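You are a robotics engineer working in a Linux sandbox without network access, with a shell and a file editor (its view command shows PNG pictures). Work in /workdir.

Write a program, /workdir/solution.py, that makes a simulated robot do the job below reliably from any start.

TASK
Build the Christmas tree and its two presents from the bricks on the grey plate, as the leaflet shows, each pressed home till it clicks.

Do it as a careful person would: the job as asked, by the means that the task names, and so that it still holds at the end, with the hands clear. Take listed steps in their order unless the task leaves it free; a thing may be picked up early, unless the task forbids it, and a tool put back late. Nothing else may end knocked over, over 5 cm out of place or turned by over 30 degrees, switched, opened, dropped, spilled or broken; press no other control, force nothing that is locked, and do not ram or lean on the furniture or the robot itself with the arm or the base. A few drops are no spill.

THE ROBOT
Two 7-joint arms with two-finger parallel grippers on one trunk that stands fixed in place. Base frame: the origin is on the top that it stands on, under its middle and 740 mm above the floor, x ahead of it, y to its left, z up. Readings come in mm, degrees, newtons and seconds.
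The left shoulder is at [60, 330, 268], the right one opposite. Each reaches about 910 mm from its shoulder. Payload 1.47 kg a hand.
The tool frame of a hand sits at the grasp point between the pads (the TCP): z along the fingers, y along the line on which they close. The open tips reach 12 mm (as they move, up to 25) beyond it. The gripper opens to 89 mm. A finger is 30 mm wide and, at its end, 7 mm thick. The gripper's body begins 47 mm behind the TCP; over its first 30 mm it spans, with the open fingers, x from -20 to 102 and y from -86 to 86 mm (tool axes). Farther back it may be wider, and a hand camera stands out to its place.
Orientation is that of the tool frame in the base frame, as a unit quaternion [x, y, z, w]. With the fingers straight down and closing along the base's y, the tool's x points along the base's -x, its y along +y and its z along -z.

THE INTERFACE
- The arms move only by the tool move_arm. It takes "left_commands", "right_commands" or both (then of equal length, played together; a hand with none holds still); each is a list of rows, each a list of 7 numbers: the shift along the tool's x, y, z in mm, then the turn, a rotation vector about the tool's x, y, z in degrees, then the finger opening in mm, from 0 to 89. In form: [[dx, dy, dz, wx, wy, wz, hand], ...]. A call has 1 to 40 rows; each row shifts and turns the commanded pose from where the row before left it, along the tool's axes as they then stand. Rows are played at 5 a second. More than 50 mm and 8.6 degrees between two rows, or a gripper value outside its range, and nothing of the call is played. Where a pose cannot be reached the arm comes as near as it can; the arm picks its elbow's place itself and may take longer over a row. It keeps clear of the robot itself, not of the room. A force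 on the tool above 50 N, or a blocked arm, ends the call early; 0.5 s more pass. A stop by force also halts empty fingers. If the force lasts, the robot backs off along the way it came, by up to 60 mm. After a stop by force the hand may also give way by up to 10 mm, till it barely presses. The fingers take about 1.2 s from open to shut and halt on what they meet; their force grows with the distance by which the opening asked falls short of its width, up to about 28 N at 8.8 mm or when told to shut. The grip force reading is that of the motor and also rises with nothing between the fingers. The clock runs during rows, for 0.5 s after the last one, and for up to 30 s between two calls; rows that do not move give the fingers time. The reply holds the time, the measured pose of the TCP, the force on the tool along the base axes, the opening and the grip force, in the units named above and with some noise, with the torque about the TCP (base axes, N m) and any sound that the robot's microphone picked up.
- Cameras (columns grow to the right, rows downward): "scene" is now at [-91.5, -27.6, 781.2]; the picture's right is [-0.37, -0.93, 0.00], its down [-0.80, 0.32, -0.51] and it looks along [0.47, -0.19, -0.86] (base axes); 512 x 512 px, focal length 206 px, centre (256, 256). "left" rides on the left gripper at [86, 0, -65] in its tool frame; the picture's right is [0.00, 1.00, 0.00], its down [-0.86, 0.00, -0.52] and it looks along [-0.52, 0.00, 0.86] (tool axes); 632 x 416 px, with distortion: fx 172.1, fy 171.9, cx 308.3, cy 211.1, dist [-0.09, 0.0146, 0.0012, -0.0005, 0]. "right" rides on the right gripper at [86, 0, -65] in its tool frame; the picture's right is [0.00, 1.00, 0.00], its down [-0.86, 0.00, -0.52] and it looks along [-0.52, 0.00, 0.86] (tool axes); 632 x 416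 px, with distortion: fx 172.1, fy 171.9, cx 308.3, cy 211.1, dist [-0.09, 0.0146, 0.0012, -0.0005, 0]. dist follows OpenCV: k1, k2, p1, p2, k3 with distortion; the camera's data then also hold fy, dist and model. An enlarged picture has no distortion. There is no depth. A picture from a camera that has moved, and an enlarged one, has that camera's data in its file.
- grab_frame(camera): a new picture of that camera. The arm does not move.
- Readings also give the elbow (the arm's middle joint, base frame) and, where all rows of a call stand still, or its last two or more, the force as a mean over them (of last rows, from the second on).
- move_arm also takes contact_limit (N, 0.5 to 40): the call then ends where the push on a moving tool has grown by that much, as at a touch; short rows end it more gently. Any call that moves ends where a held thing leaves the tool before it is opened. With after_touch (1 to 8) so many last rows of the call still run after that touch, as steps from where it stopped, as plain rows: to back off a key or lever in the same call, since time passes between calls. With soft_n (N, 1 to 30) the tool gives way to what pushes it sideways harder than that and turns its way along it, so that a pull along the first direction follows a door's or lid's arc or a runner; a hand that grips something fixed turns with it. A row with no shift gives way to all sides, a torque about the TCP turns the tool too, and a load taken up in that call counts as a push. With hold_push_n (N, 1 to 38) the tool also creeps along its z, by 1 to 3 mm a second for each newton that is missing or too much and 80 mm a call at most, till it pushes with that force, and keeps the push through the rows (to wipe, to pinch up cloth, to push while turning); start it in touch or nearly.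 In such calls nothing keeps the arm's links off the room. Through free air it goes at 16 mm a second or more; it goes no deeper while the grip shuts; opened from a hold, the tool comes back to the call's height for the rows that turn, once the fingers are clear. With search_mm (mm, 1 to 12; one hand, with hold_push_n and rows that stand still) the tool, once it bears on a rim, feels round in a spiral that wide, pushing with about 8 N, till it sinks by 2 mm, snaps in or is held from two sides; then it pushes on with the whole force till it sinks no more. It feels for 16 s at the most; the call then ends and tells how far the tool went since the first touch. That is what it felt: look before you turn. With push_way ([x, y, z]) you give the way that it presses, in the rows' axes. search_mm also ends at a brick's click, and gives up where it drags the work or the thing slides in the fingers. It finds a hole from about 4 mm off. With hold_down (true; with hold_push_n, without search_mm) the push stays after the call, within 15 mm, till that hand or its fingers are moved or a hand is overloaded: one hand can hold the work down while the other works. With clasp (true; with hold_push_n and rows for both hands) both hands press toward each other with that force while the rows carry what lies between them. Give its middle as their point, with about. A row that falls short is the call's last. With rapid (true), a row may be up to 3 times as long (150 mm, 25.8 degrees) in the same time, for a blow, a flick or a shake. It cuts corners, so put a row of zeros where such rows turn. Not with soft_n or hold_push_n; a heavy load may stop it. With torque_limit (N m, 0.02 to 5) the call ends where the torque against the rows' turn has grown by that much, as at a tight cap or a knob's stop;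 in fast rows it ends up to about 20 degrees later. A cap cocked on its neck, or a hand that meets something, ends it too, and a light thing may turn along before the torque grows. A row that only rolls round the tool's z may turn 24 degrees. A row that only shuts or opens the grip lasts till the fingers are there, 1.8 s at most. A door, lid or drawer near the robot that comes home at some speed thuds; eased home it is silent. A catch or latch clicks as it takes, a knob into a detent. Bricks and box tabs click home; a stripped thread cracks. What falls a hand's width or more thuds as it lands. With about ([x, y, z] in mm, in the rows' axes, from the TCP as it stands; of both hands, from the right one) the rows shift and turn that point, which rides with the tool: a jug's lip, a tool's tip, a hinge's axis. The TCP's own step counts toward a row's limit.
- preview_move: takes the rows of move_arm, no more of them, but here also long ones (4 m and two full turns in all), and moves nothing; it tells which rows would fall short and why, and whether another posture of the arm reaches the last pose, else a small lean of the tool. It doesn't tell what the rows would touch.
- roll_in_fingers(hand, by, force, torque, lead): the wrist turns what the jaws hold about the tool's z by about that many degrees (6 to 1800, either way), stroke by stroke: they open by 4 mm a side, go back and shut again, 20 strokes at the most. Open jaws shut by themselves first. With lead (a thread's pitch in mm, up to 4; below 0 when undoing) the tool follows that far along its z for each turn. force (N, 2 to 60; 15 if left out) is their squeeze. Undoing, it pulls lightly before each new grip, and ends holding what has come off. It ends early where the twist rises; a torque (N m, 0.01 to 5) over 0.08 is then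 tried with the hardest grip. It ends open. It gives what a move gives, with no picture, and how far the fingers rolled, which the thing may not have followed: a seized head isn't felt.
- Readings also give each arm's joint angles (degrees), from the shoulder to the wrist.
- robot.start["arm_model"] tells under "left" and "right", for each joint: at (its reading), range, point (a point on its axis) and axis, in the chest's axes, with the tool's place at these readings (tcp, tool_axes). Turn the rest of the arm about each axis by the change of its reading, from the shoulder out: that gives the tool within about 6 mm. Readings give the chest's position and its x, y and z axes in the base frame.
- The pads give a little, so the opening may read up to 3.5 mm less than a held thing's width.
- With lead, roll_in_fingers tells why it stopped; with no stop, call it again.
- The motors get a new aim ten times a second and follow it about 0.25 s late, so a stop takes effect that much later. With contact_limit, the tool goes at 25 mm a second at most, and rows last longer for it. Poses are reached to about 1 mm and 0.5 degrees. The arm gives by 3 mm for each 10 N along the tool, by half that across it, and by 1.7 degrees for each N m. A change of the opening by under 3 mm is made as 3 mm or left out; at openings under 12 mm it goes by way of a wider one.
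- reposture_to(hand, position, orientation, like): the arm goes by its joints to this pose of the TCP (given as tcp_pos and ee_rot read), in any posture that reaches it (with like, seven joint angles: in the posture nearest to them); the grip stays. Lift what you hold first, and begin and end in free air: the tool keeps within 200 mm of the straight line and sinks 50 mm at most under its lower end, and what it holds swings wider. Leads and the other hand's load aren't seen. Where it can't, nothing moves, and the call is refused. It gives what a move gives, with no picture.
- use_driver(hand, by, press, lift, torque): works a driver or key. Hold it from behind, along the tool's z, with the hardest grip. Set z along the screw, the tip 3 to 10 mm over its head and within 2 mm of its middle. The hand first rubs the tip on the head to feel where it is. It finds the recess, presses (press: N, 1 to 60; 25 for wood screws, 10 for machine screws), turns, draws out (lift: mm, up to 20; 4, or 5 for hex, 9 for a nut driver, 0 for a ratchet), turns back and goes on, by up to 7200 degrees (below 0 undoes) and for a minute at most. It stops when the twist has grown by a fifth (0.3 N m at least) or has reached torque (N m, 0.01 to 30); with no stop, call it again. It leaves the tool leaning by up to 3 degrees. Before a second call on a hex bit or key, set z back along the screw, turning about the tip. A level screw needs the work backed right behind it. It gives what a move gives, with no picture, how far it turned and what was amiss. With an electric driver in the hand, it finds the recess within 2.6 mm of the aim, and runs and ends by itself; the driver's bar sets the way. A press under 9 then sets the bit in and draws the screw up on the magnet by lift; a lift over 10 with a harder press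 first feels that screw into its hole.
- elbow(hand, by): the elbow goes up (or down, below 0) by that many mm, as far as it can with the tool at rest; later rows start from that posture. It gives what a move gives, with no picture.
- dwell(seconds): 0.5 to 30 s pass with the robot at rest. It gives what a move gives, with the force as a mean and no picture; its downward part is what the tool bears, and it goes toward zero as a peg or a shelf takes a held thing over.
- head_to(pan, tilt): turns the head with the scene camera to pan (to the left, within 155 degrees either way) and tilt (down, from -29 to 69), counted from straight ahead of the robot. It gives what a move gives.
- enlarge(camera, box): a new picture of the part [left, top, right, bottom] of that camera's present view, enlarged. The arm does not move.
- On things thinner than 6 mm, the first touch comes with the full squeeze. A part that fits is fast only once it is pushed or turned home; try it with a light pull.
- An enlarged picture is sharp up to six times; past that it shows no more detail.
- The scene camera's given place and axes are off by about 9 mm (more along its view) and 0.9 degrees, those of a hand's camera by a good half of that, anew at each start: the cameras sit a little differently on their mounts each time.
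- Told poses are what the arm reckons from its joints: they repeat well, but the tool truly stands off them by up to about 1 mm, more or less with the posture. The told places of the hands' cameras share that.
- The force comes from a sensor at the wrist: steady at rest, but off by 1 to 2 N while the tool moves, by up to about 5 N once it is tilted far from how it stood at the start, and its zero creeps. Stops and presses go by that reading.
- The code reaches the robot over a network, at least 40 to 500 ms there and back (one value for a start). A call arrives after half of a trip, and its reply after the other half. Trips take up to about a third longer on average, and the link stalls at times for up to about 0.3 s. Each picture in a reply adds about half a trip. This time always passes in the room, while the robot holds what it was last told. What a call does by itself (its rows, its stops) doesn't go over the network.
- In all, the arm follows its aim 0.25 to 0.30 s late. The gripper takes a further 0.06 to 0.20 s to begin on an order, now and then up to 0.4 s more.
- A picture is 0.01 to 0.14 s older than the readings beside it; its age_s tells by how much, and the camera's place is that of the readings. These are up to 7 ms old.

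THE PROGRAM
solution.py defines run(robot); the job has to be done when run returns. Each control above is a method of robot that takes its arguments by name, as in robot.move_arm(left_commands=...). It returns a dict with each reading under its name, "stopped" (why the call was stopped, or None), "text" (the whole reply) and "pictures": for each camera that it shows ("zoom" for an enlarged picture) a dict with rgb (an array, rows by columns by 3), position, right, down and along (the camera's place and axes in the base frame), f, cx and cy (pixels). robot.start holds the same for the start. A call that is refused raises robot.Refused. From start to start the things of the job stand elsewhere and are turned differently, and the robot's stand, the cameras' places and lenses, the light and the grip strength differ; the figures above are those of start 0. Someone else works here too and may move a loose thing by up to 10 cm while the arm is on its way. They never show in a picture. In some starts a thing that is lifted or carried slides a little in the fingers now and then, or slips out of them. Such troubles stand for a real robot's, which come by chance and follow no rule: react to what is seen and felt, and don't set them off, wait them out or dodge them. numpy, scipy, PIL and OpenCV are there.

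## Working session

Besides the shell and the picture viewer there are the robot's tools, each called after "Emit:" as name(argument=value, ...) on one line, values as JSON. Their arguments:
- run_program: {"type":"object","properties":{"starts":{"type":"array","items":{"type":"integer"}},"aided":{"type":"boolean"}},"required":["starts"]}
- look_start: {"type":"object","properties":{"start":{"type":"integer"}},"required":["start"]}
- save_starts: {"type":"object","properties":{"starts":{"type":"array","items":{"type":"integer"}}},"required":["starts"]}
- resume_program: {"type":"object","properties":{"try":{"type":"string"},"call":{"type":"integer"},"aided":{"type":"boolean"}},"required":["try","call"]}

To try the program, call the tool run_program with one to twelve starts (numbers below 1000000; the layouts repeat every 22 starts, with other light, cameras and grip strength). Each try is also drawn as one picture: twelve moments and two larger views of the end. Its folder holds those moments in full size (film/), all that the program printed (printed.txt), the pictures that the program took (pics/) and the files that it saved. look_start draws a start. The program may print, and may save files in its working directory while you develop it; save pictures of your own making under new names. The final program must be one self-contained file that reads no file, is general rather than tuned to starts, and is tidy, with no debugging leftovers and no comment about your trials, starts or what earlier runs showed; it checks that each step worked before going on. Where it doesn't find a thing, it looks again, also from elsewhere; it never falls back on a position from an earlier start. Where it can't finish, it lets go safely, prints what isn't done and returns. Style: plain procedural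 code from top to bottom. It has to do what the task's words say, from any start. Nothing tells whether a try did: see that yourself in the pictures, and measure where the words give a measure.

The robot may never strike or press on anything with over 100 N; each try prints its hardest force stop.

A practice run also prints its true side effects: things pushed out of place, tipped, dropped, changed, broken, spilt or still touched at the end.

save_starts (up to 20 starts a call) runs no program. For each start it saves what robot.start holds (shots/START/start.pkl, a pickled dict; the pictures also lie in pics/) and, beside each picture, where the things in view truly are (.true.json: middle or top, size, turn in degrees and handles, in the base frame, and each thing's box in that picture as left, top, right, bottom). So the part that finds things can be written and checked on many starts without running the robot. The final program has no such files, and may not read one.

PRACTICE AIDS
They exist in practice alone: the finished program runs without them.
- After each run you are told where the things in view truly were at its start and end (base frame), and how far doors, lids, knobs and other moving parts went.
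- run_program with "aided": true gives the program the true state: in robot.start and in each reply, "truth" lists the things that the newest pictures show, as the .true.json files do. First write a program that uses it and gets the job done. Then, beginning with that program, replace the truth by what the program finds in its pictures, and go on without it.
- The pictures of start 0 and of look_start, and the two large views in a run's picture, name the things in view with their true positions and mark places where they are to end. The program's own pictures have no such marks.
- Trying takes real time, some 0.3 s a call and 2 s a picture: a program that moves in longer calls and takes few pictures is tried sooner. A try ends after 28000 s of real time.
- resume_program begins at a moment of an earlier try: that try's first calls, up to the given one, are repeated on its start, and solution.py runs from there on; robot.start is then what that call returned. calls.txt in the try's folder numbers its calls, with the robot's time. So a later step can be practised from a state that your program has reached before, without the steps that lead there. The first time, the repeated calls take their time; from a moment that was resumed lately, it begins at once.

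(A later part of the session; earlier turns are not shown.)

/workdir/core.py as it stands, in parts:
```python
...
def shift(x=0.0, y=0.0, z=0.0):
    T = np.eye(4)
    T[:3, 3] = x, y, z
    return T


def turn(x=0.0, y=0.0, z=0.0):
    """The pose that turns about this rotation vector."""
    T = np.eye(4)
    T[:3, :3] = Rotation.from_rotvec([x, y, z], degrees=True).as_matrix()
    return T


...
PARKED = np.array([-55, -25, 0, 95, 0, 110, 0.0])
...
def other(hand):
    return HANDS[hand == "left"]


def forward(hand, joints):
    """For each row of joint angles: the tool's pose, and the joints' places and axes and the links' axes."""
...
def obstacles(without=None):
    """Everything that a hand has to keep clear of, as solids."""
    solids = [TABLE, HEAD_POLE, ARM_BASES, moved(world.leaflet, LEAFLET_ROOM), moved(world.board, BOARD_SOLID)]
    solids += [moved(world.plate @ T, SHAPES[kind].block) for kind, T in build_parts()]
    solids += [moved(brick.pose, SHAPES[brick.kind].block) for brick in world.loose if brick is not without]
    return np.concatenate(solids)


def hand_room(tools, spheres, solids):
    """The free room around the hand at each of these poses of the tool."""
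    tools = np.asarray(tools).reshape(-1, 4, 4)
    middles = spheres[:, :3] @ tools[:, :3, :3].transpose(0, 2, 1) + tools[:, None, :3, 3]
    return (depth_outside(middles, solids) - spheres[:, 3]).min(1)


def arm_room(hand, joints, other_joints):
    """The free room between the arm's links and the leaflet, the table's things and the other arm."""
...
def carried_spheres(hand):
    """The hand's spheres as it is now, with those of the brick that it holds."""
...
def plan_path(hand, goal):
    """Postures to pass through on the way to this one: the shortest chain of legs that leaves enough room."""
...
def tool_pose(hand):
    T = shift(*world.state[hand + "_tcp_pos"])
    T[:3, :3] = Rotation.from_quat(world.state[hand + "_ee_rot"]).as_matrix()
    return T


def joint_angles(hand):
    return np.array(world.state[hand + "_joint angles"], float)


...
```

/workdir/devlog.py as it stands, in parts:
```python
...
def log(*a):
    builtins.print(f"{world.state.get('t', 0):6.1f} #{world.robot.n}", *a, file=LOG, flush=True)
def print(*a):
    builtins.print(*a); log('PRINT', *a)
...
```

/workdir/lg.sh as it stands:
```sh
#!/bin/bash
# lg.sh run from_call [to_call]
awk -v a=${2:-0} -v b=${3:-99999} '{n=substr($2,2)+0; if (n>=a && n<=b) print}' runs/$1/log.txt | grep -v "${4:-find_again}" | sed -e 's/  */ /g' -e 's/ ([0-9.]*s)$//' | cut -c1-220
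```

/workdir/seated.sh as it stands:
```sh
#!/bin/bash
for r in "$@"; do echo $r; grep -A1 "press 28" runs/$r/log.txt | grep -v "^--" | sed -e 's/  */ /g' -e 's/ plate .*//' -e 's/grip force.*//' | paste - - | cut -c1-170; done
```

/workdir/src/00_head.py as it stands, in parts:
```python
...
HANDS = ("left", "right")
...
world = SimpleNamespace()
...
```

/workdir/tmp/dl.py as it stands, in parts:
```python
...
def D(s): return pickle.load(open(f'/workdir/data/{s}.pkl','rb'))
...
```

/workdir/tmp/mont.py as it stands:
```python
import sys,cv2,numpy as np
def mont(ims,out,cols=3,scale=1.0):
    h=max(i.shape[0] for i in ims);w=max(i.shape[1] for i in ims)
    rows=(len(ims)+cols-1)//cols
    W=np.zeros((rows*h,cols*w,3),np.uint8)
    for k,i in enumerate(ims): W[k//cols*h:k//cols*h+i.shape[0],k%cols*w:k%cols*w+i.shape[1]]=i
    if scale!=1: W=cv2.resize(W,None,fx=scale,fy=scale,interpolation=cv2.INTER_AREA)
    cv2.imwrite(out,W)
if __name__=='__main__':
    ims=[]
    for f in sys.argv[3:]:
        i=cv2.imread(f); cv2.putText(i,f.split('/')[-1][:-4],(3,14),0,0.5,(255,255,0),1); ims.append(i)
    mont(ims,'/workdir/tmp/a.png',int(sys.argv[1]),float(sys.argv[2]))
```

```bash
cd /workdir; for s in 0 1 2 3 4 5; do stat -c '%y %n' runs/023_start$s/solution.py runs/023_start$s/log.txt | cut -c12-19,36-; done | paste - -; ./lg.sh 023_start1 300 390 'find_again|identify|search_build' | head -50; cat runs/023_start3/log.txt
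```

```text
08:09:41 runs/023_start0/solution.py	08:27:41 runs/023_start0/log.txt
08:09:03 runs/023_start1/solution.py	08:31:13 runs/023_start1/log.txt
08:09:04 runs/023_start2/solution.py	08:31:42 runs/023_start2/log.txt
08:09:03 runs/023_start3/solution.py	08:09:20 runs/023_start3/log.txt
08:09:04 runs/023_start4/solution.py	08:29:41 runs/023_start4/log.txt
08:09:40 runs/023_start5/solution.py	08:28:37 runs/023_start5/log.txt
 467.5 #302 search_build [ 486.3 -207.7 9.7 0.6 0.3] 0.73
 467.5 #302 locate_build [ 486.3 -207.7 9.7 0.6 0.3] 0.73
 467.5 #302 height_over_seat -0.3744597764349992 [0.7, 0.3]
 467.5 #302 build_step DONE ('yellow', 'round')
 467.5 #302 plan_pick right red 2x2 [ 267.8 -280. 10.6 92.8 0.2] grip [ 5.54 0. 35.05 -9.42 9.42 -89.64] gap 47 cost 6.0 q [ 11. -28. 0. 163. 2. 57. 7.]
 473.7 #306 plan_pick right red 2x2 [ 266.9 -278.1 10.1 92.6 0.5] grip [ 5.54 0. 35.05 -9.42 9.42 -89.64] gap 47 cost 6.0 q [ 12. -28. 0. 163. 2. 57. 8.]
 480.5 #311 look_at_held [ 5.83 0.02 35.92 -9.96 9.36 -89.41] 0.89 gap 31.7
 484.7 #314 search_build [ 486.1 -207.7 9.8 0.7 0.4] 0.72
 484.7 #314 locate_build [ 486.1 -207.7 9.8 0.7 0.4] 0.72
 484.7 #315 search_build [ 486.2 -207.4 9.6 0.7 0.5] 0.74
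 484.7 #315 sight off [ 0.2 1. 150.74 -0.63 -0.13 0.24] m [0.74, 0.74] grip [ 5.48 -0. 36.31 -10.25 9.72 -89.52] plate [ 486.2 -207.4 9.6 0.7 0.5]
 487.6 #317 search_build [ 486.7 -207.9 9.8 0.7 0.4] 0.74
 487.6 #317 sight off [ 0.1 0.75 150.41 0.14 0.23 0.61] m [0.74, 0.74] grip [ 5.08 0.07 36.64 -10.28 9.56 -89.89] plate [ 486.7 -207.9 9.8 0.7 0.4]
 495.1 #319 sight off [ 0.22 -1.3 7.23 0.67 -0.28 -0.13] m [0.82, 0.81] grip [ 5.73 -0.12 36.07 -9.66 9.42 -89.59] plate [ 486.7 -207.8 9.4 0.6 0.2]
 498.7 #321 touch_down True [ 0.53 -0.23 4.01 0.18 -0.11 -0.2 ]
 509.3 #326 press 28 click False grip force 27.6
 509.3 #327 search_build [ 486.8 -207.9 9.8 0.6 0.2] 0.77
 509.3 #327 sight off [ 0.47 -0.2 3.71 0.63 -0.21 -0.22] m [0.25, 0.77] grip [ 5.91 0.01 35.75 -10.01 9.13 -89.63] plate [ 486.8 -207.9 9.8 0.6 0.2]
 510.9 #329 sight off [ 0.78 -0.12 6.72 0.73 -0.16 -0.19] m [0.82, 0.8] grip [ 5.75 -0.01 35.9 -10. 9.01 -89.59] plate [ 486.7 -208. 9.6 0.5 0.2]
 512.4 #331 sight off [ 0.72 -0.23 7.57 0.37 -0.12 -0.24] m [0.83, 0.81] grip [ 5.69 -0.01 35.92 -9.9 9.01 -89.66] plate [ 486.9 -207.8 9.5 0.6 0.2]
 516.2 #333 touch_down True [-0.14 0.81 2.85 -0.04 0.27 -0.12]
 518.6 #335 move_arm {'hold_push_n': 16.8} stopped: None heard: click {} [[-0.7, 0.5, 15.3]]
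 522.0 #336 press 28 click True grip force 27.5
 522.0 #337 search_build [ 486.7 -208.4 9.7 0.7 0.1] 0.78
 522.0 #337 sight off [ 0.14 0.94 -0.38 0.31 -0.11 0.03] m [0.78, 0.77] grip [ 5.73 0.02 35.86 -9.93 8.9 -89.72] plate [ 486.7 -208.3 9.7 0.7 0.1]
 522.0 #337 press_held True
 525.3 #340 search_build [ 486.5 -207.8 9.3 0.5 0.4] 0.68
 525.3 #340 locate_build [ 486.5 -207.8 9.3 0.5 0.4] 0.67
 525.3 #340 height_over_seat 1.4004274088085291 [0.76, 0.76]
 525.3 #340 build_step DONE ('red', '2x2')
 525.3 #340 plan_pick right blue 2x2 [ 780.8 -213.1 10.8 72.2 0.4] grip [ 10. -0. 32.65 -0. 0. -90. ] gap 47 cost 3.3 q [ 9. 70. 0. 28. 0. 82. 27.]
 530.7 #343 plan_pick right blue 2x2 [ 781.6 -214.4 11. 71.4 0.5] grip [ -5.54 -0. 35.05 9.42 -9.42 -89.64] gap 47 cost 6.0 q [11. 50. -0. 66. -6. 54. 33.]
 537.5 #348 look_at_held [ -6.31 -0.12 35.97 9.69 -9.45 -89.51] 0.89 gap 31.7
 541.3 #350 search_build [ 486.2 -207.5 10.1 0.7 0.1] 0.71
 541.3 #350 locate_build [ 486.2 -207.5 10.1 0.7 0.1] 0.71
 541.3 #351 search_build [ 486. -207.5 10.3 0.7 0. ] 0.72
 541.3 #351 sight off [ -0.63 0.97 146.07 -2.36 -0.34 -0.29] m [0.72, 0.72] grip [ -7.03 -0.21 39.81 8.36 -8.12 -89.58] plate [ 486. -207.5 10.3 0.7 0. ]
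 541.3 #351 hover NOT AS EXPECTED
 544.3 #353 search_build [ 486.2 -207.8 10.1 0.7 0.1] 0.72
 544.3 #353 locate_build [ 486.2 -207.8 10.1 0.7 0.1] 0.72
 544.3 #354 search_build [ 486.3 -207.8 10.8 0.7 0.1] 0.70
 544.3 #354 sight off [ -0. -0.32 150.48 -0.43 -0.04 -0.04] m [0.7, 0.69] grip [ -7.01 -0.28 39.81 8.36 -7.97 -89.41] plate [ 486.3 -207.8 10.8 0.7 0.1]
 547.3 #356 search_build [ 486.1 -207.7 10.4 0.7 0.1] 0.68
 547.3 #356 sight off [ -0.06 -0.01 151.68 0.23 0.2 0.02] m [0.45, 0.68] grip [ -7.1 -0.27 39.86 8.42 -7.94 -89.45] plate [ 486.1 -207.7 10.4 0.7 0.1]
 554.9 #358 search_build [ 486.1 -207.4 9.6 0.6 0.2] 0.76
 554.9 #358 sight off [ 0.17 0.29 7.88 0.43 0.01 -0.07] m [0.43, 0.76] grip [ -7.17 -0.51 39.87 8.72 -7.74 -89.22] plate [ 486.1 -207.4 9.6 0.6 0.2]
 558.7 #360 touch_down True [ 0.77 0.45 3.78 -0.51 -0.1 179.82]
 569.4 #365 press 28 click False grip force 27.4
 569.4 #366 search_build [ 486. -207.5 9.9 0.6 0.2] 0.73
 569.4 #366 sight off [-0.99 -0.28 3.04 0.64 -0.73 0.18] m [0.23, 0.73] grip [ -7.25 -0.65 39.82 9.13 -7.37 -89.36] plate [ 486. -207.5 9.9 0.6 0.2]
   4.4 #3 find_board_and_leaflet [503.4  59.3   0.   91.3   0. ] [184.7 -22.4   0.   78.9   0. ] (2.6s)
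  11.3 #4 PRINT Trouble with finding the things: there is no clear way for the arm.
  11.3 #4 PRINT Nothing is built.
```

```bash
cd /workdir && cat > stat.sh <<'E'
#!/bin/bash
# per run: troubles, failed presses, put-downs, hovers
for r in "$@"; do echo "$r: presses $(grep -c ' press 28' runs/$r/log.txt) unclicked $(grep -c ' press 28 click False' runs/$r/log.txt) above $(grep -c ' press 38' runs/$r/log.txt) putdowns $(grep -c ' put_down \[' runs/$r/log.txt) hover $(grep -c 'NOT AS' runs/$r/log.txt) calib $(grep -c ' calibrate' runs/$r/log.txt) done $(grep -c 'DONE' runs/$r/log.txt) end $(tail -1 runs/$r/log.txt | awk '{print $1}')"; grep -E "PRINT|stopped: [^N]|heard: [^cN]" runs/$r/log.txt | sed -e 's/  */ /g' | cut -c1-170; done
E
chmod +x stat.sh; ./stat.sh 023_start{0,1,2,4,5}; ./seated.sh 023_start{0,2,4,5} | awk '{$1="";$3="";$4="";$7="";$8="";$9=""; print}' | sed -e 's/ grip .*//' | cut -c1-100
```

```text
023_start0: presses 14 unclicked 2 above 0 putdowns 1 hover 0 calib 1 done 12 end 574.5
023_start1: presses 14 unclicked 3 above 0 putdowns 2 hover 1 calib 1 done 11 end 629.1
 586.5 #379 PRINT Trouble with the blue 2x2 brick: the finger tips can't get on top of the brick.
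 597.0 #389 PRINT Trouble with the blue 2x2 brick: the finger tips can't get on top of the brick.
 602.8 #396 PRINT Trouble with the blue 2x2 brick: the finger tips can't get on top of the brick.
 608.6 #403 PRINT Trouble with the blue 2x2 brick: the finger tips can't get on top of the brick.
 614.6 #410 PRINT Trouble with the blue 2x2 brick: the finger tips can't get on top of the brick.
 629.1 #418 PRINT Not built in: the blue 2x2 brick.
023_start2: presses 14 unclicked 2 above 0 putdowns 3 hover 0 calib 1 done 12 end 715.2
 309.8 #184 PRINT Trouble with the green slope brick: the fingers did not close on the brick.
023_start4: presses 14 unclicked 2 above 0 putdowns 4 hover 0 calib 1 done 12 end 612.7
023_start5: presses 15 unclicked 3 above 0 putdowns 1 hover 0 calib 1 done 12 end 593.5
 462.4 #306 PRINT Trouble with the yellow round brick: the fingers did not close on the brick.
        
 #53   click True    off [-0.31 -0.02 -0.1 -0.03 -0.14 0.04] m [0.88, 0.89]
 #76   click True    off [-0.25 -0.04 -0.14 0.08 0.03 0.03] m [0.89, 0.88]
 #99   click True    off [-0.02 0.4 -0.25 -0.03 -0.06 0.02] m [0.9, 0.87]
 #125   click False    off [1.75 0.49 4.05 0.16 0.46 0.01] m [0.9, 0.86]
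 #134   click True    off [ 0.69 0.03 0.59 0.02 -1.26 0.02] m [0.9, 0.87]
 #159   click True    off [ 0.52 0.02 -0.35 -0.06 0.08 0.05] m [0.86, 0.86]
 #184   click True    off [-0.3 -0.06 -0.07 -0.06 0.17 0.03] m [0.87, 0.83]
 #208   click True    off [ 0.28 0.04 0.3 -0.19 -0.58 0.1 ] m [0.89, 0.83]
 #232   click True    off [ 0.15 0.07 -0.01 0. -0.09 0.14] m [0.86, 0.82]
 #255   click True    off [ 0.21 -0.72 -0.37 0.26 0.25 0.46] m [0.84, 0.83]
 #294   click True    off [-0.06 -0.04 -0.48 -0.21 0.45 0.41] m [0.83, 0.81]
 #322   click False    off [-0.51 -0.09 3.28 0.19 0.99 -0.35] m [0.8, 0.79]
 #332   click True    [ 486.8 -203.7 10.2 -0.6 0.2] 0.79 (0.3s)
 #356   click True    off [-0.62 0.17 -0.19 0.42 0.45 0.04] m [0.79, 0.78]
        
 #54   click True    off [-0.19 0.02 -0.07 0.09 0.18 -0. ] m [0.86, 0.91]
 #77   click True    off [ 0.28 -0.03 -0.13 -0.03 -0.13 -0.09] m [0.86, 0.9]
 #101   click True    off [-0.43 0.1 -0.14 0.18 0.63 -0.05] m [0.86, 0.88]
 #126   click True    off [-0.18 0.15 0.16 0.38 -0.03 0.05] m [0.8, 0.85]
 #150   click True    off [ 0.62 0.14 0.49 0.26 -0.89 -0.17] m [0.84, 0.86]
 #174   click True    off [-0.16 -0.07 0.1 -0.05 -0.28 -0.09] m [0.87, 0.87]
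 #218   click True    off [ 0.33 0.23 -0.14 0.27 -0.15 0.52] m [0.75, 0.85]
 #244   click True    off [ 0.34 0.08 -0.18 0.03 -0.3 0.12] m [0.79, 0.86]
 #284   click False    off [ 1.1 -0.36 3.77 0.22 1.16 -0.27] m [0.86, 0.88]
 #294   click True    off [ 0.42 0.23 0.29 0.37 -0.54 -0.42] m [0.85, 0.89]
 #334   click True    None 0.00 (0.1s)
 #361   click False    off [-0.75 -1.66 3.32 0.24 -0.81 -0.08] m [0.85, 0.85]
 #371   click True    off [ 1.11 0.14 -1. 0.32 -0.78 0.14] m [0.82, 0.83]
 #412   click True    off [ 0.02 1.03 -0.87 0.64 0.06 0.15] m [0.83, 0.81]
        
 #66   click True    off [ 0.12 0.01 0.04 -0.15 -0.07 -0.02] m [0.84, 0.89]
 #89   click True    off [-0.12 -0.11 -0.01 0.1 0.11 -0.02] m [0.89, 0.9]
 #112   click True    off [-0.32 0.01 -0.21 0.22 -0.16 -0.06] m [0.86, 0.88]
 #136   click True    off [ 0.98 -0. 0.63 -0.04 -0.28 0.16] m [0.89, 0.89]
 #161   click True    off [ 0.37 0.03 -0.27 0. 0.09 -0.15] m [0.83, 0.85]
 #185   click True    off [-0.66 -0.02 -0.19 0.17 -0.15 0.04] m [0.87, 0.87]
 #209   click True    off [ 0.4 -0.01 0.41 0.22 0.58 -0.03] m [0.92, 0.87]
 #249   click True    off [-1.29 -0.09 -0.62 0.1 1.31 -0.03] m [0.85, 0.85]
 #288   click True    off [-0.09 -0.44 -0.22 -0.13 -0.03 0.14] m [0.85, 0.87]
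 #326   click True    off [-0.26 -0.02 -0.52 0.02 0.14 0.1 ] m [0.82, 0.85]
 #353   click False    off [ 2.33 0.31 3.5 0.62 0.21 -0.35] m [0.79, 0.85]
 #363   click True    off [ 0.05 1.24 -1.13 0.32 -0.24 -0.25] m [0.82, 0.8]
 #389   click False    off [ 0.02 -0.36 3.34 -0.63 -0.89 0.02] m [0.81, 0.79]
 #399   click True    off [ 1.07 -0.07 -0.89 -0.21 -0.15 -0.18] m [0.83, 0.79]
        
 #69   click True    off [ 0.11 -0.01 -0.1 -0.25 0.06 -0.05] m [0.84, 0.89]
 #92   click True    off [ 0.23 0.06 -0.21 -0.17 -0.17 -0.07] m [0.84, 0.86]
 #115   click True    off [-0.01 0.29 -0.27 -0.06 -0.15 -0.03] m [0.81, 0.85]
 #142   click False    off [ 1.69 -0.31 4.15 -0.74 0.22 -0.21] m [0.82, 0.86]
 #154   click False    off [ 1.8 0.82 4.16 -0.98 0.35 0.19] m [0.81, 0.86]
 #166   click False    off [ 2.28 1.15 4.2 -0.92 0.27 0.21] m [0.79, 0.86]
 #176   click True    off [-0.65 -0.5 0.65 -0.83 -0.42 -0.63] m [0.77, 0.86]
 #201   click True    off [ 0.79 -0.24 0.6 -0.68 -1.44 0.26] m [0.79, 0.83]
 #224   click True    off [-0.15 -0.02 -0.2 0.04 0.01 -0.04] m [0.84, 0.83]
 #248   click True    off [ 0.08 -0.18 0.04 -0.18 -0.24 -0.55] m [0.74, 0.85]
 #272   click True    off [ 0.62 0.03 -0.43 0.19 -0.07 0.2 ] m [0.88, 0.84]
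 #295   click True    [ 483.7 -204. 9.8 0.1 0.2] 0.75 (0.3s)
 #337   click True    off [-0.37 0.07 -0.65 0.09 0.3 -0.24] m [0.82, 0.83]
 #365   click True    off [-0.91 0.31 -0.28 0.27 0.35 0.2 ] m [0.84, 0.78]
 #389   click True    [ 484.4 -204. 9.8 0.1 0.3] 0.73 (0.3s)
```

```bash
cd /workdir && ./lg.sh 023_start5 120 178 'find_again|identify|search_build' | cut -c1-200; ./lg.sh 023_start0 105 135 'find_again|identify|search_build' | cut -c1-200;  ./lg.sh 023_start1 366 380 'find_again|identify|search_build'
```

```text
 190.9 #122 plan_pick right green slope [ 382.2 -276.3 10.6 -156.4 0.4] grip [ 3. 0. 32.65 -0. -0. 180. ] gap 47 cost 1.0 q [ 9. -16. 0. 156. 0. 40. -14.]
 197.5 #127 look_at_held [ 2.45 -0.04 33.5 0. -0.41 179.54] 0.88 gap 31.6
 203.2 #130 locate_build [ 482.5 -206.1 10.4 0.1 0.2] 0.85
 203.2 #131 sight off [-0.64 0.47 35.6 -0.18 0.37 0.07] m [0.73, 0.86] grip [ 2.95 -0.07 33. 0.27 -0.78 179.4 ] plate [ 482.6 -206.1 10.3 0.2 0.1]
 205.2 #133 sight off [ 1.75 0.14 35.57 0.25 -0.08 -0.22] m [0.7, 0.86] grip [ 2.86 -0.13 33.01 -0.12 -0.84 179.69] plate [ 482.7 -206. 10.1 0.2 0. ]
 207.7 #135 sight off [ 2.04 0.1 7.36 -0.03 0.01 -0.74] m [0.77, 0.85] grip [ 3.06 -0.33 32.88 0.01 1.26 -179.73] plate [ 482.7 -206.2 9.9 0.1 0. ]
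 210.9 #137 touch_down True [ 0.64 -0.15 4.46 -0.03 0. 0.18]
 221.8 #142 press 28 click False grip force 27.9
 221.8 #143 sight off [ 1.69 -0.31 4.15 -0.74 0.22 -0.21] m [0.82, 0.86] grip [ 2.91 -0.48 32.94 0.2 1.66 -179.43] plate [ 482.6 -205.7 10.3 0. 0.2]
 223.3 #145 sight off [ 1.5 -0.41 7.17 -0.87 0.24 -0.36] m [0.79, 0.85] grip [ 2.88 -0.53 32.99 0.16 1.86 -179.3 ] plate [ 482.8 -205.6 9.9 0. 0.1]
 224.8 #147 sight off [ 2.73 0.25 7.05 -0.1 -0.1 -0.07] m [0.78, 0.87] grip [ 2.98 -0.61 32.94 0.05 2.08 -179.09] plate [ 482.8 -205.9 10. 0.1 0.1]
 228.4 #149 touch_down True [ 0.44 0.45 4.64 -0.1 -0.1 -0.07]
 239.1 #154 press 28 click False grip force 27.9
 239.1 #155 sight off [ 1.8 0.82 4.16 -0.98 0.35 0.19] m [0.81, 0.86] grip [ 2.84 -0.58 32.71 0.3 2.79 -179.61] plate [ 482.7 -205.9 10.1 0. 0.1]
 240.7 #157 sight off [ 1.6 0.74 7.23 -1.04 0.39 0.15] m [0.8, 0.85] grip [ 2.86 -0.59 32.71 0.23 2.87 -179.58] plate [ 483. -205.8 9.9 0. 0.1]
 242.2 #159 sight off [ 1.93 -0.35 7.13 -0.31 0.02 -0.07] m [0.79, 0.86] grip [ 2.98 -0.69 32.61 0.2 3.14 -179.37] plate [ 482.6 -205.4 10.1 0. 0.2]
 245.5 #161 touch_down True [ 0.6 0.45 4.52 -0.31 -0.1 -0.07]
 256.2 #166 press 28 click False grip force 28.3
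 256.2 #167 sight off [ 2.28 1.15 4.2 -0.92 0.27 0.21] m [0.79, 0.86] grip [ 2.84 -0.68 32.47 0.56 3.57 -179.66] plate [ 482.8 -205.9 10.4 0.1 0.1]
 257.8 #169 sight off [ 2.12 0.97 7.3 -1.32 0.35 -0.1 ] m [0.78, 0.86] grip [ 2.99 -0.87 32.34 0.46 4.2 -179.36] plate [ 483. -206. 10.2 0.1 0.1]
 259.3 #171 sight off [ 2.39 -0.71 7.1 -0.27 -0.12 -0.22] m [0.78, 0.86] grip [ 2.97 -0.87 32.39 0.46 4.21 -179.21] plate [ 483. -206.1 9.9 0.1 0.1]
 263.3 #173 touch_down True [-0.54 0.23 3.31 -0.04 0.11 -0.33]
 265.7 #175 move_arm {'hold_push_n': 16.8} stopped: None heard: click {} [[-0.7, -0.5, 16.1]]
 269.2 #176 press 28 click True grip force 27.5
 269.2 #177 sight off [-0.65 -0.5 0.65 -0.83 -0.42 -0.63] m [0.77, 0.86] grip [ 3.45 -0.93 31.9 0.87 4.39 -179.17] plate [ 482.7 -205.7 10. 0.4 0.1]
 269.2 #177 press_held True
 171.0 #106 plan_pick right green slope [ 614.8 -198.4 10.2 -3.5 0.1] grip [-3. 0. 32.65 0. 0. 0. ] gap 47 cost 1.0 q [ 13. 27. 0. 101. 0. 51. 17.]
 179.2 #111 look_at_held [-2.98 -0.18 33.69 -0.42 -0.19 0.67] 0.94 gap 31.6
 181.5 #113 locate_build [ 483.5 -205.3 9.9 -1.1 0.2] 0.87
 181.5 #114 sight off [-0.1 -0.7 35.88 -0.24 0.17 -0.24] m [0.9, 0.86] grip [-2.83 -0.14 33.62 -0.56 -0.22 0.59] plate [ 483.4 -205.3 9.8 -1. 0.2]
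 184.0 #116 sight off [ 2.29 -0.21 35.62 0.19 0.23 -0.3 ] m [0.91, 0.87] grip [-3.09 -0.13 33.74 -0.57 -0.46 0.67] plate [ 483.1 -205.2 10. -1.1 0.1]
 186.8 #118 sight off [ 2.56 -0.14 7.24 0.14 -0.36 0.08] m [0.86, 0.88] grip [-2.91 -0.18 33.67 -0.43 -0.27 0.75] plate [ 483. -205.2 9.6 -1.1 0.2]
 191.0 #120 touch_down True [ 0.52 0.03 4.65 -0.2 -0.14 0.08]
 202.5 #125 press 28 click False grip force 28.4
 202.5 #126 sight off [1.75 0.49 4.05 0.16 0.46 0.01] m [0.9, 0.86] grip [-3.09 -0.17 31.12 -0.43 -0.96 0.7 ] plate [ 482.9 -205.8 10. -1.1 0.2]
 204.4 #128 sight off [1.77 0.51 7.01 0.14 0.72 0.1 ] m [0.91, 0.87] grip [-3.14 -0.2 31.12 -0.43 -1.2 0.59] plate [ 483.3 -205.2 9.9 -1. 0.2]
 206.3 #130 sight off [ 2.17 0.35 6.89 0.01 0.22 -0.01] m [0.88, 0.87] grip [-3.13 -0.23 31.11 -0.34 -1.24 0.67] plate [ 483.4 -205.2 10. -1. 0.2]
 210.7 #132 touch_down True [-0.23 0.11 2.99 0.01 0.22 -0.01]
 210.7 #133 move_arm {'hold_push_n': 8.4} stopped: None heard: click {} [[-1.6, -0.4, 7.8]]
 214.4 #134 press 28 click True grip force 27.9
 214.4 #135 sight off [ 0.69 0.03 0.59 0.02 -1.26 0.02] m [0.9, 0.87] grip [-2.2 -0.2 30.62 -0.4 -0.22 0.66] plate [ 483.2 -205. 9.9 -1. 0.2]
 214.4 #135 press_held True
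 569.4 #366 search_build [ 486. -207.5 9.9 0.6 0.2] 0.73
 569.4 #366 sight off [-0.99 -0.28 3.04 0.64 -0.73 0.18] m [0.23, 0.73] grip [ -7.25 -0.65 39.82 9.13 -7.37 -89.36] plate [ 486. -207.5 9.9 0.6 0.2]
 571.2 #368 search_build [ 486. -207.6 9.8 0.6 0.2] 0.73
 571.2 #368 sight off [-1.03 -0.45 6.31 0.49 -0.61 0.16] m [0.72, 0.73] grip [ -7.06 -0.59 39.76 8.93 -7.33 -89.37] plate [ 486. -207.6 9.8 0.6 0.2]
 573.0 #370 search_build [ 486.2 -207.5 9.7 0.6 0.2] 0.73
 573.0 #370 sight off [ 0.02 -0.08 7.22 0.32 0.2 0.24] m [0.24, 0.73] grip [ -7.08 -0.55 39.76 8.92 -7.49 -89.48] plate [ 486.2 -207.5 9.7 0.6 0.2]
 577.3 #372 touch_down True [ -0.3 -0.86 2.52 -0.33 -0.13 -179.8 ]
 579.7 #374 move_arm {'hold_push_n': 16.8} stopped: None heard: click {} [[-0.9, -0.4, 17.8]]
 583.1 #375 press 28 click True grip force 27.6
 583.1 #376 search_build [ 486. -207.9 10. 0.7 0.2] 0.78
 583.1 #376 sight off [ 0.06 0.62 -0.93 0.22 -0.49 0.01] m [0.23, 0.78] grip [ -7.15 -0.69 39.73 9.1 -7.23 -89.31] plate [ 486. -207.9 10. 0.7 0.2]
 583.1 #376 press_held True
 586.5 #379 search_build [ 486.4 -208. 9.6 0.9 0.1] 0.66
 586.5 #379 locate_build [ 486.4 -208. 9.6 0.9 0.1] 0.66
 586.5 #379 height_over_seat 2.06788613440792 [0.8, 0.8]
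 586.5 #379 press_from_above TROUBLE the finger tips can't get on top of the brick
 586.5 #379 build_step TROUBLE the finger tips can't get on top of the brick
 586.5 #379 PRINT Trouble with the blue 2x2 brick: the finger tips can't get on top of the brick.
```

```bash
cd /workdir && python3 tmp/vv.py -o 023_start5 142 166 023_start4 353 023_start2 361 023_start1 366 327
```

```text
Traceback (most recent call last):
  File "/workdir/tmp/vv.py", line 24, in <module>
    d,view=load(run,a)
           ~~~~^^^^^^^
  File "/workdir/tmp/vv.py", line 6, in load
    d = pickle.load(open(f'/workdir/runs/{run}/v{int(n):04d}.pkl','rb'))
                    ~~~~^^^^^^^^^^^^^^^^^^^^^^^^^^^^^^^^^^^^^^^^^^^^^^^
FileNotFoundError: [Errno 2] No such file or directory: '/workdir/runs/023_start5/v0142.pkl'
```

View /workdir/tmp/a.png

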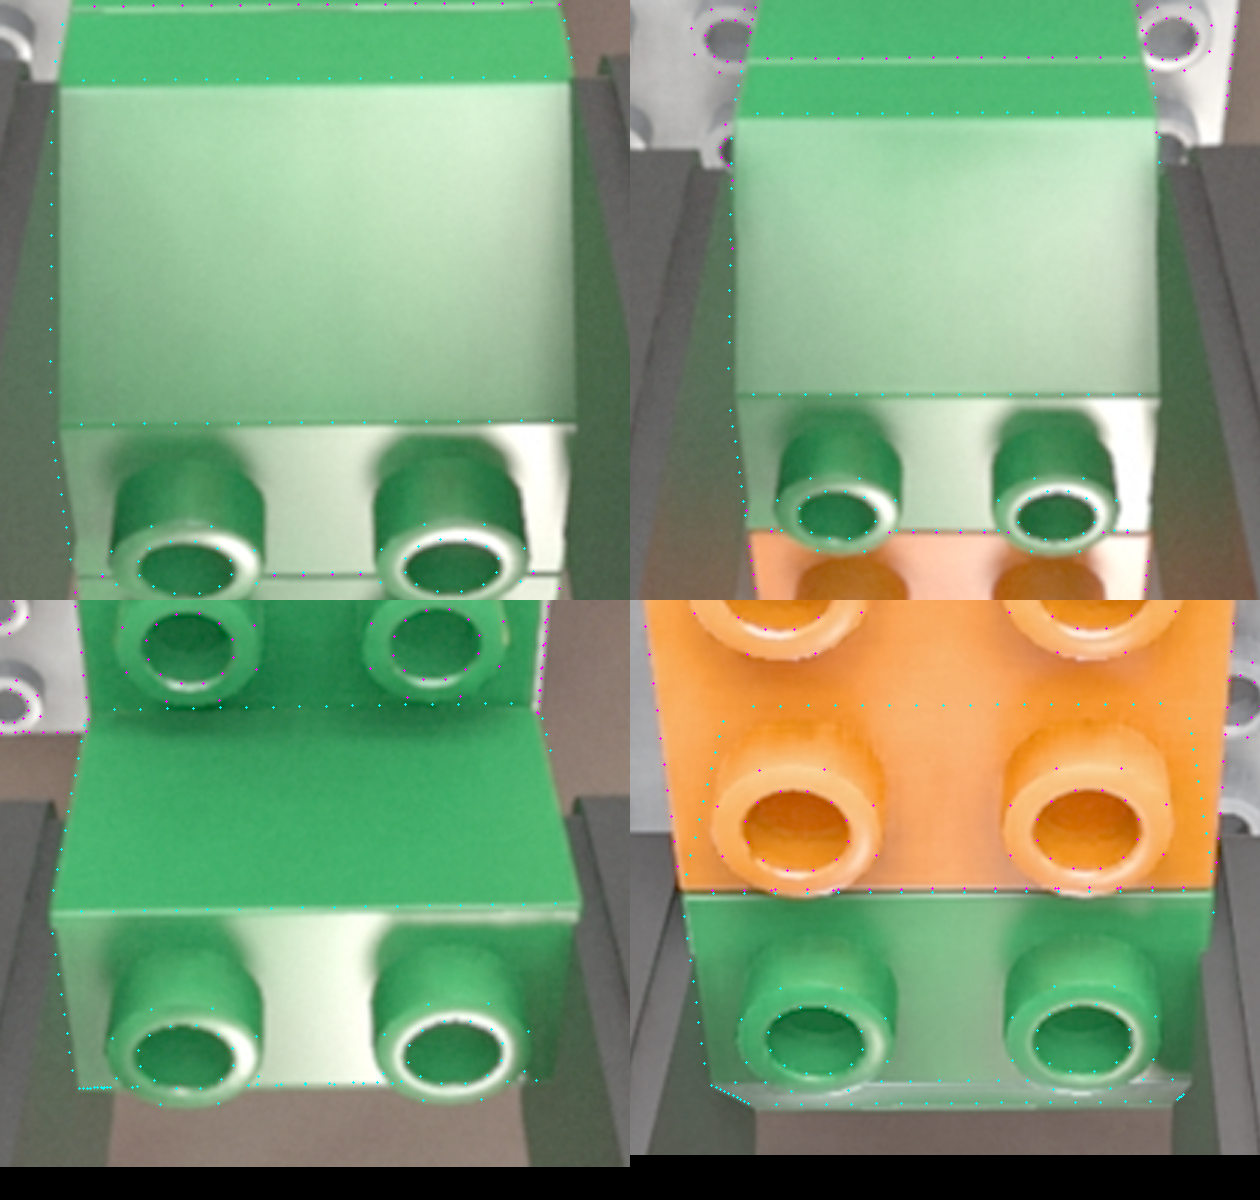

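```bash
cd /workdir && python3 tmp/vv.py -o 023_start5 143 167 023_start4 354 023_start2 362 023_start1 366 379
```

```text
(no output)
```

View /workdir/tmp/a.png

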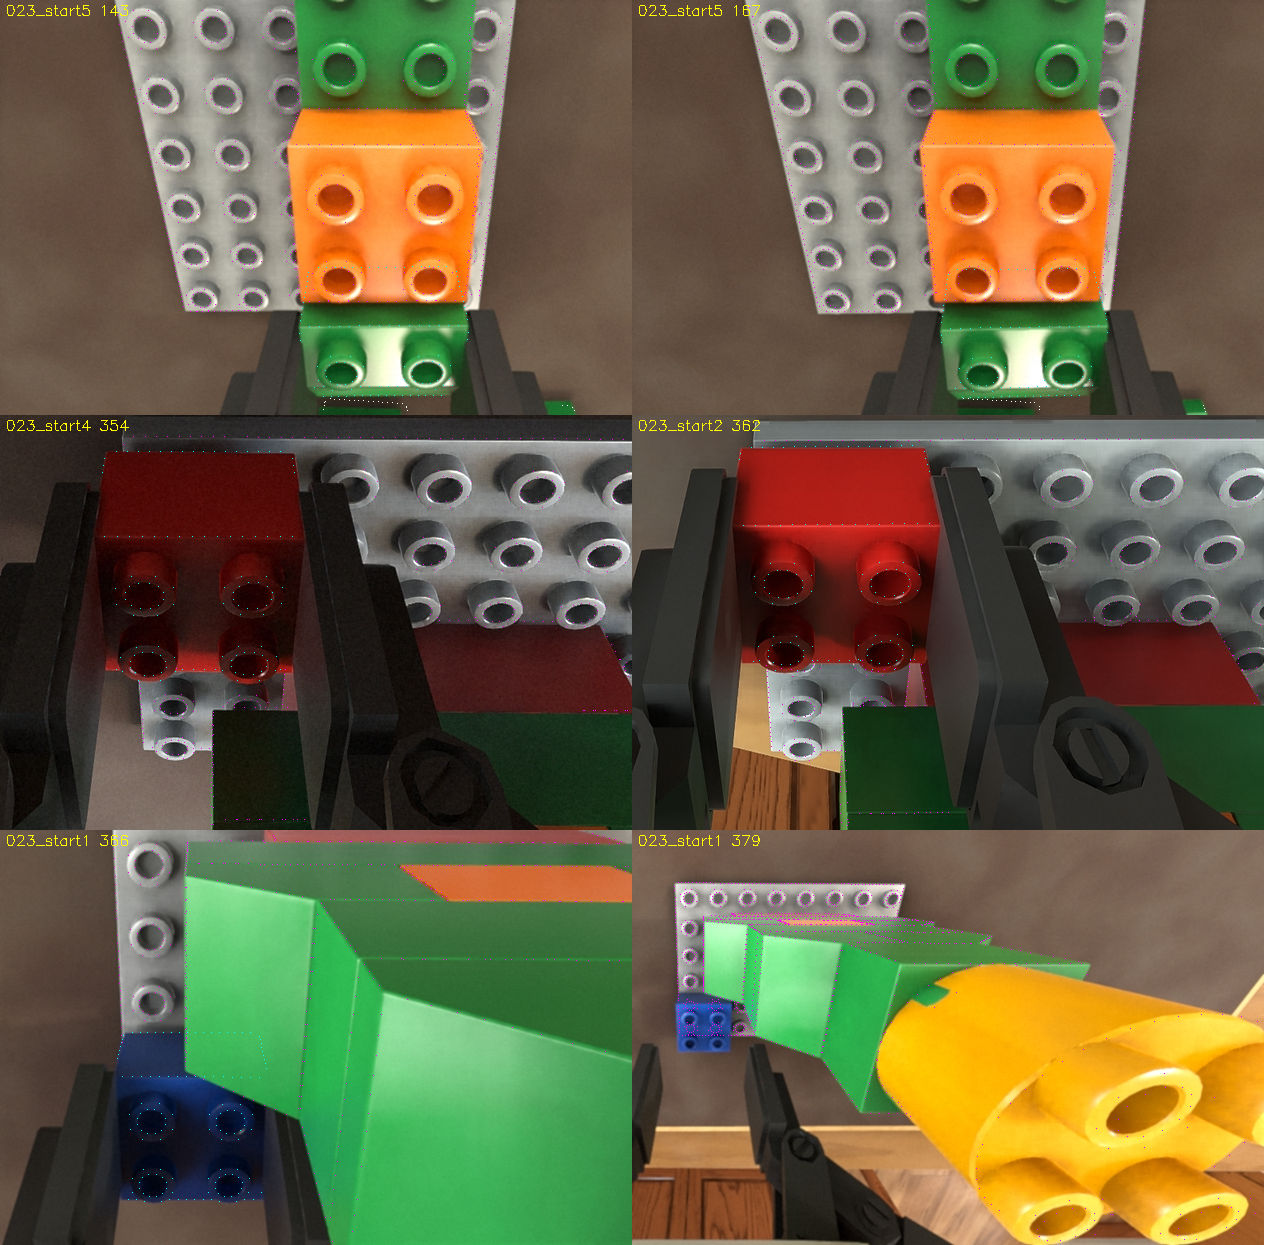

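```bash
cd /workdir && ./lg.sh 023_start2 177 208 'find_again|search_build' | cut -c1-180; echo;  ./lg.sh 023_start5 298 324 'find_again|search_build' | cut -c1-180; cat runs/023_start3/calls.txt; python3 - <<'E'
import sys; sys.path.insert(0,'/workdir/tmp')
from dl import *
d=D(3)
e=d['log'][0]; world.state=e['state']; print(e['tag'],joint_angles('left'),joint_angles('right'),tool_pose('left')[:3,3],tool_pose('right')[:3,3])
world.board=shift(503.4,59.3)@turn(z=91.3); world.leaflet=shift(184.7,-22.4)@turn(z=78.9); world.plate=world.board; world.built=[]; world.loose=[]; world.held={h:None for h in HANDS}
for hand in HANDS:
    for q in (joint_angles(hand),PARKED):
        print(hand,q,hand_room(forward(hand,q)[0],carried_spheres(hand),obstacles()),arm_room(hand,q,joint_angles(other(hand))))
    try: print(plan_path(hand,PARKED))
    except Trouble as t: print(t)
E
```

```text
 299.2 #178 locate_build [606.1 310.9 9.7 24.1 0.2] 0.85
 299.2 #178 height_over_seat -0.010348813843153393 [0.9, 0.9]
 299.2 #178 build_step DONE ('green', '2x4')
 299.2 #178 plan_pick left green slope [385.6 198. 10.3 177.6 0.1] grip [ 0. 0. 32.65 0. 0. -180. ] gap 47 cost 0.0 q [ 22. -10. 0. 151. 0. 39. 19.]
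 303.6 #181 plan_pick left green slope [386.4 197.9 10.5 177.4 0.2] grip [ -0. 0. 32.65 -0. 0. -180. ] gap 47 cost 0.0 q [ 22. -10. -0. 151. -0. 40. 19.]
 309.8 #184 build_step TROUBLE the fingers did not close on the brick
 309.8 #184 PRINT Trouble with the green slope brick: the fingers did not close on the brick.
 318.0 #189 find_again board [ 520.8 204.4 0. -179.7 0. ] 0.95
 318.0 #190 find_again leaflet [ 594.7 -124.3 0. 173.7 0. ] 1.0
 318.0 #191 search_build [605.1 310.1 10.1 24.3 0.2] 0.71
 318.0 #193 identify red [591. 193. 20.] 1459 None False -> 2x2 [590.5 194.1 10.9 81.3 0.8] 0.90
 318.0 #194 identify yellow [874. 108. 20.] 1396 None False -> round [884.9 101.1 -1.7 38.5 0.6] 0.84
 318.0 #195 identify green [388. 130. 20.] 1599 None False -> slope [388.3 129.9 9.7 2.4 0.9] 0.95
 318.0 #196 identify green [870. 267. 20.] 1593 None False -> 2x2 [882.9 266. -1.9 16.1 0.2] 0.91
 318.0 #197 identify green [468. 239. 20.] 1205 None False -> slope [468. 239.7 11.6 178.1 0.2] 0.87
 318.0 #199 identify blue [246. 371. 20.] 1530 None False -> 2x2 [238.3 371.6 -0. 32.5 0.8] 0.89
 318.0 #199 survey 6 missing {}
 318.0 #199 plan_pick left green slope [468. 239.7 11.6 178.1 0.2] grip [ -0. 0. 32.65 0. -0. 180. ] gap 47 cost 0.0 q [ 12. 1. 0. 138. 0. 41. 10.]
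 335.6 #202 plan_pick left green slope [468.2 239.7 10.4 177.6 0.5] grip [ 0. 0. 32.65 0. -0. 180. ] gap 47 cost 0.0 q [ 13. 2. -0. 137. -0. 41. 10.]
 343.5 #207 look_at_held [ -0.31 -0.12 33.59 0.02 -0.21 179.78] 0.89 gap 31.7

 441.5 #299 search_build [ 484.1 -204.6 10.5 0.3 0.2] 0.77
 441.5 #299 locate_build [ 484.1 -204.6 10.5 0.3 0.2] 0.77
 441.5 #299 height_over_seat -0.6794931316718472 [0.75, 0.74]
 441.5 #299 build_step DONE ('green', '2x2')
 441.5 #299 plan_pick right yellow round [ 109.1 -166. -3.4 -2.2 1.2] grip [14. 0. 35.05 23.51 23.51 87.75] gap 47 cost 9.8 q [ 79. -12. -0. 155. -4. 66. -7.]
 452.5 #303 identify yellow [ 113. -158. 20.] 1478 None False -> round [ 111.7 -170.1 -0.1 -1.6 1.1] 0.76
 452.5 #303 plan_pick right yellow round [ 111.7 -170.1 -0.1 -1.6 1.1] grip [14. -0. 35.05 23.51 23.51 87.75] gap 47 cost 9.8 q [ 80. -11. -0. 154. -5. 68. -6.]
 462.4 #306 build_step TROUBLE the fingers did not close on the brick
 462.4 #306 PRINT Trouble with the yellow round brick: the fingers did not close on the brick.
 470.8 #311 find_again board [ 479.4 -204.5 0. 0.1 0. ] 0.99
 470.8 #312 find_again leaflet [458.5 102.5 0. -11.3 0. ] 0.97
 470.8 #313 search_build [ 483.6 -204.4 11.2 0.3 0.5] 0.74
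 470.8 #315 identify red [ 282. -253. 20.] 1324 None False -> 2x2 [ 280.6 -252.8 11.6 62.8 0.4] 0.89
 470.8 #316 identify yellow [106. -92. 20.] 1432 None False -> round [ 92.1 -82.4 -2.7 81.8 1.2] 0.79
 470.8 #318 identify blue [ 668. -298. 20.] 1196 None False -> 2x2 [ 668.3 -296.3 12.5 18.5 0.6] 0.91
 470.8 #318 survey 3 missing {}
 470.8 #318 plan_pick right yellow round [ 92.1 -82.4 -2.7 81.8 1.2] grip [ 5.54 0. 35.06 -0. 12. 0. ] gap 47 cost 6.0 q [ 82. -18. 0. 159. 1. 51. -1.]
 481.9 #321 identify yellow [ 98. -78. 20.] 1055 None False -> round [ 96.6 -85.6 -0.5 82.4 0.9] 0.82
 481.9 #321 plan_pick right yellow round [ 96.6 -85.6 -0.5 82.4 0.9] grip [ 5.54 -0. 35.06 -0. 12. -0. ] gap 47 cost 6.0 q [ 82. -17. -0. 157. -0. 53. -0.]
1 2.3 s move_arm
2 4.4 s move_arm
3 4.7 s grab_frame
4 11.3 s reposture_to
scene_up [  39.4   -5.3  -10.8   89.4   -0.9   95.9 -151.5] [  83.1  -14.2  -47.9   92.7  -10.5   96.7 -145.3] [444.4 128.3 429.4] [ 436.8 -151.5  430. ]
left [  39.4   -5.3  -10.8   89.4   -0.9   95.9 -151.5] [256.21] [105.11]
left [-55. -25.   0.  95.   0. 110.   0.] [193.86] [48.39]
[[-55. -25.   0.  95.   0. 110.   0.]]
right [  83.1  -14.2  -47.9   92.7  -10.5   96.7 -145.3] [234.13] [90.71]
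right [-55. -25.   0.  95.   0. 110.   0.] [193.86] [32.25]
there is no clear way for the arm
```

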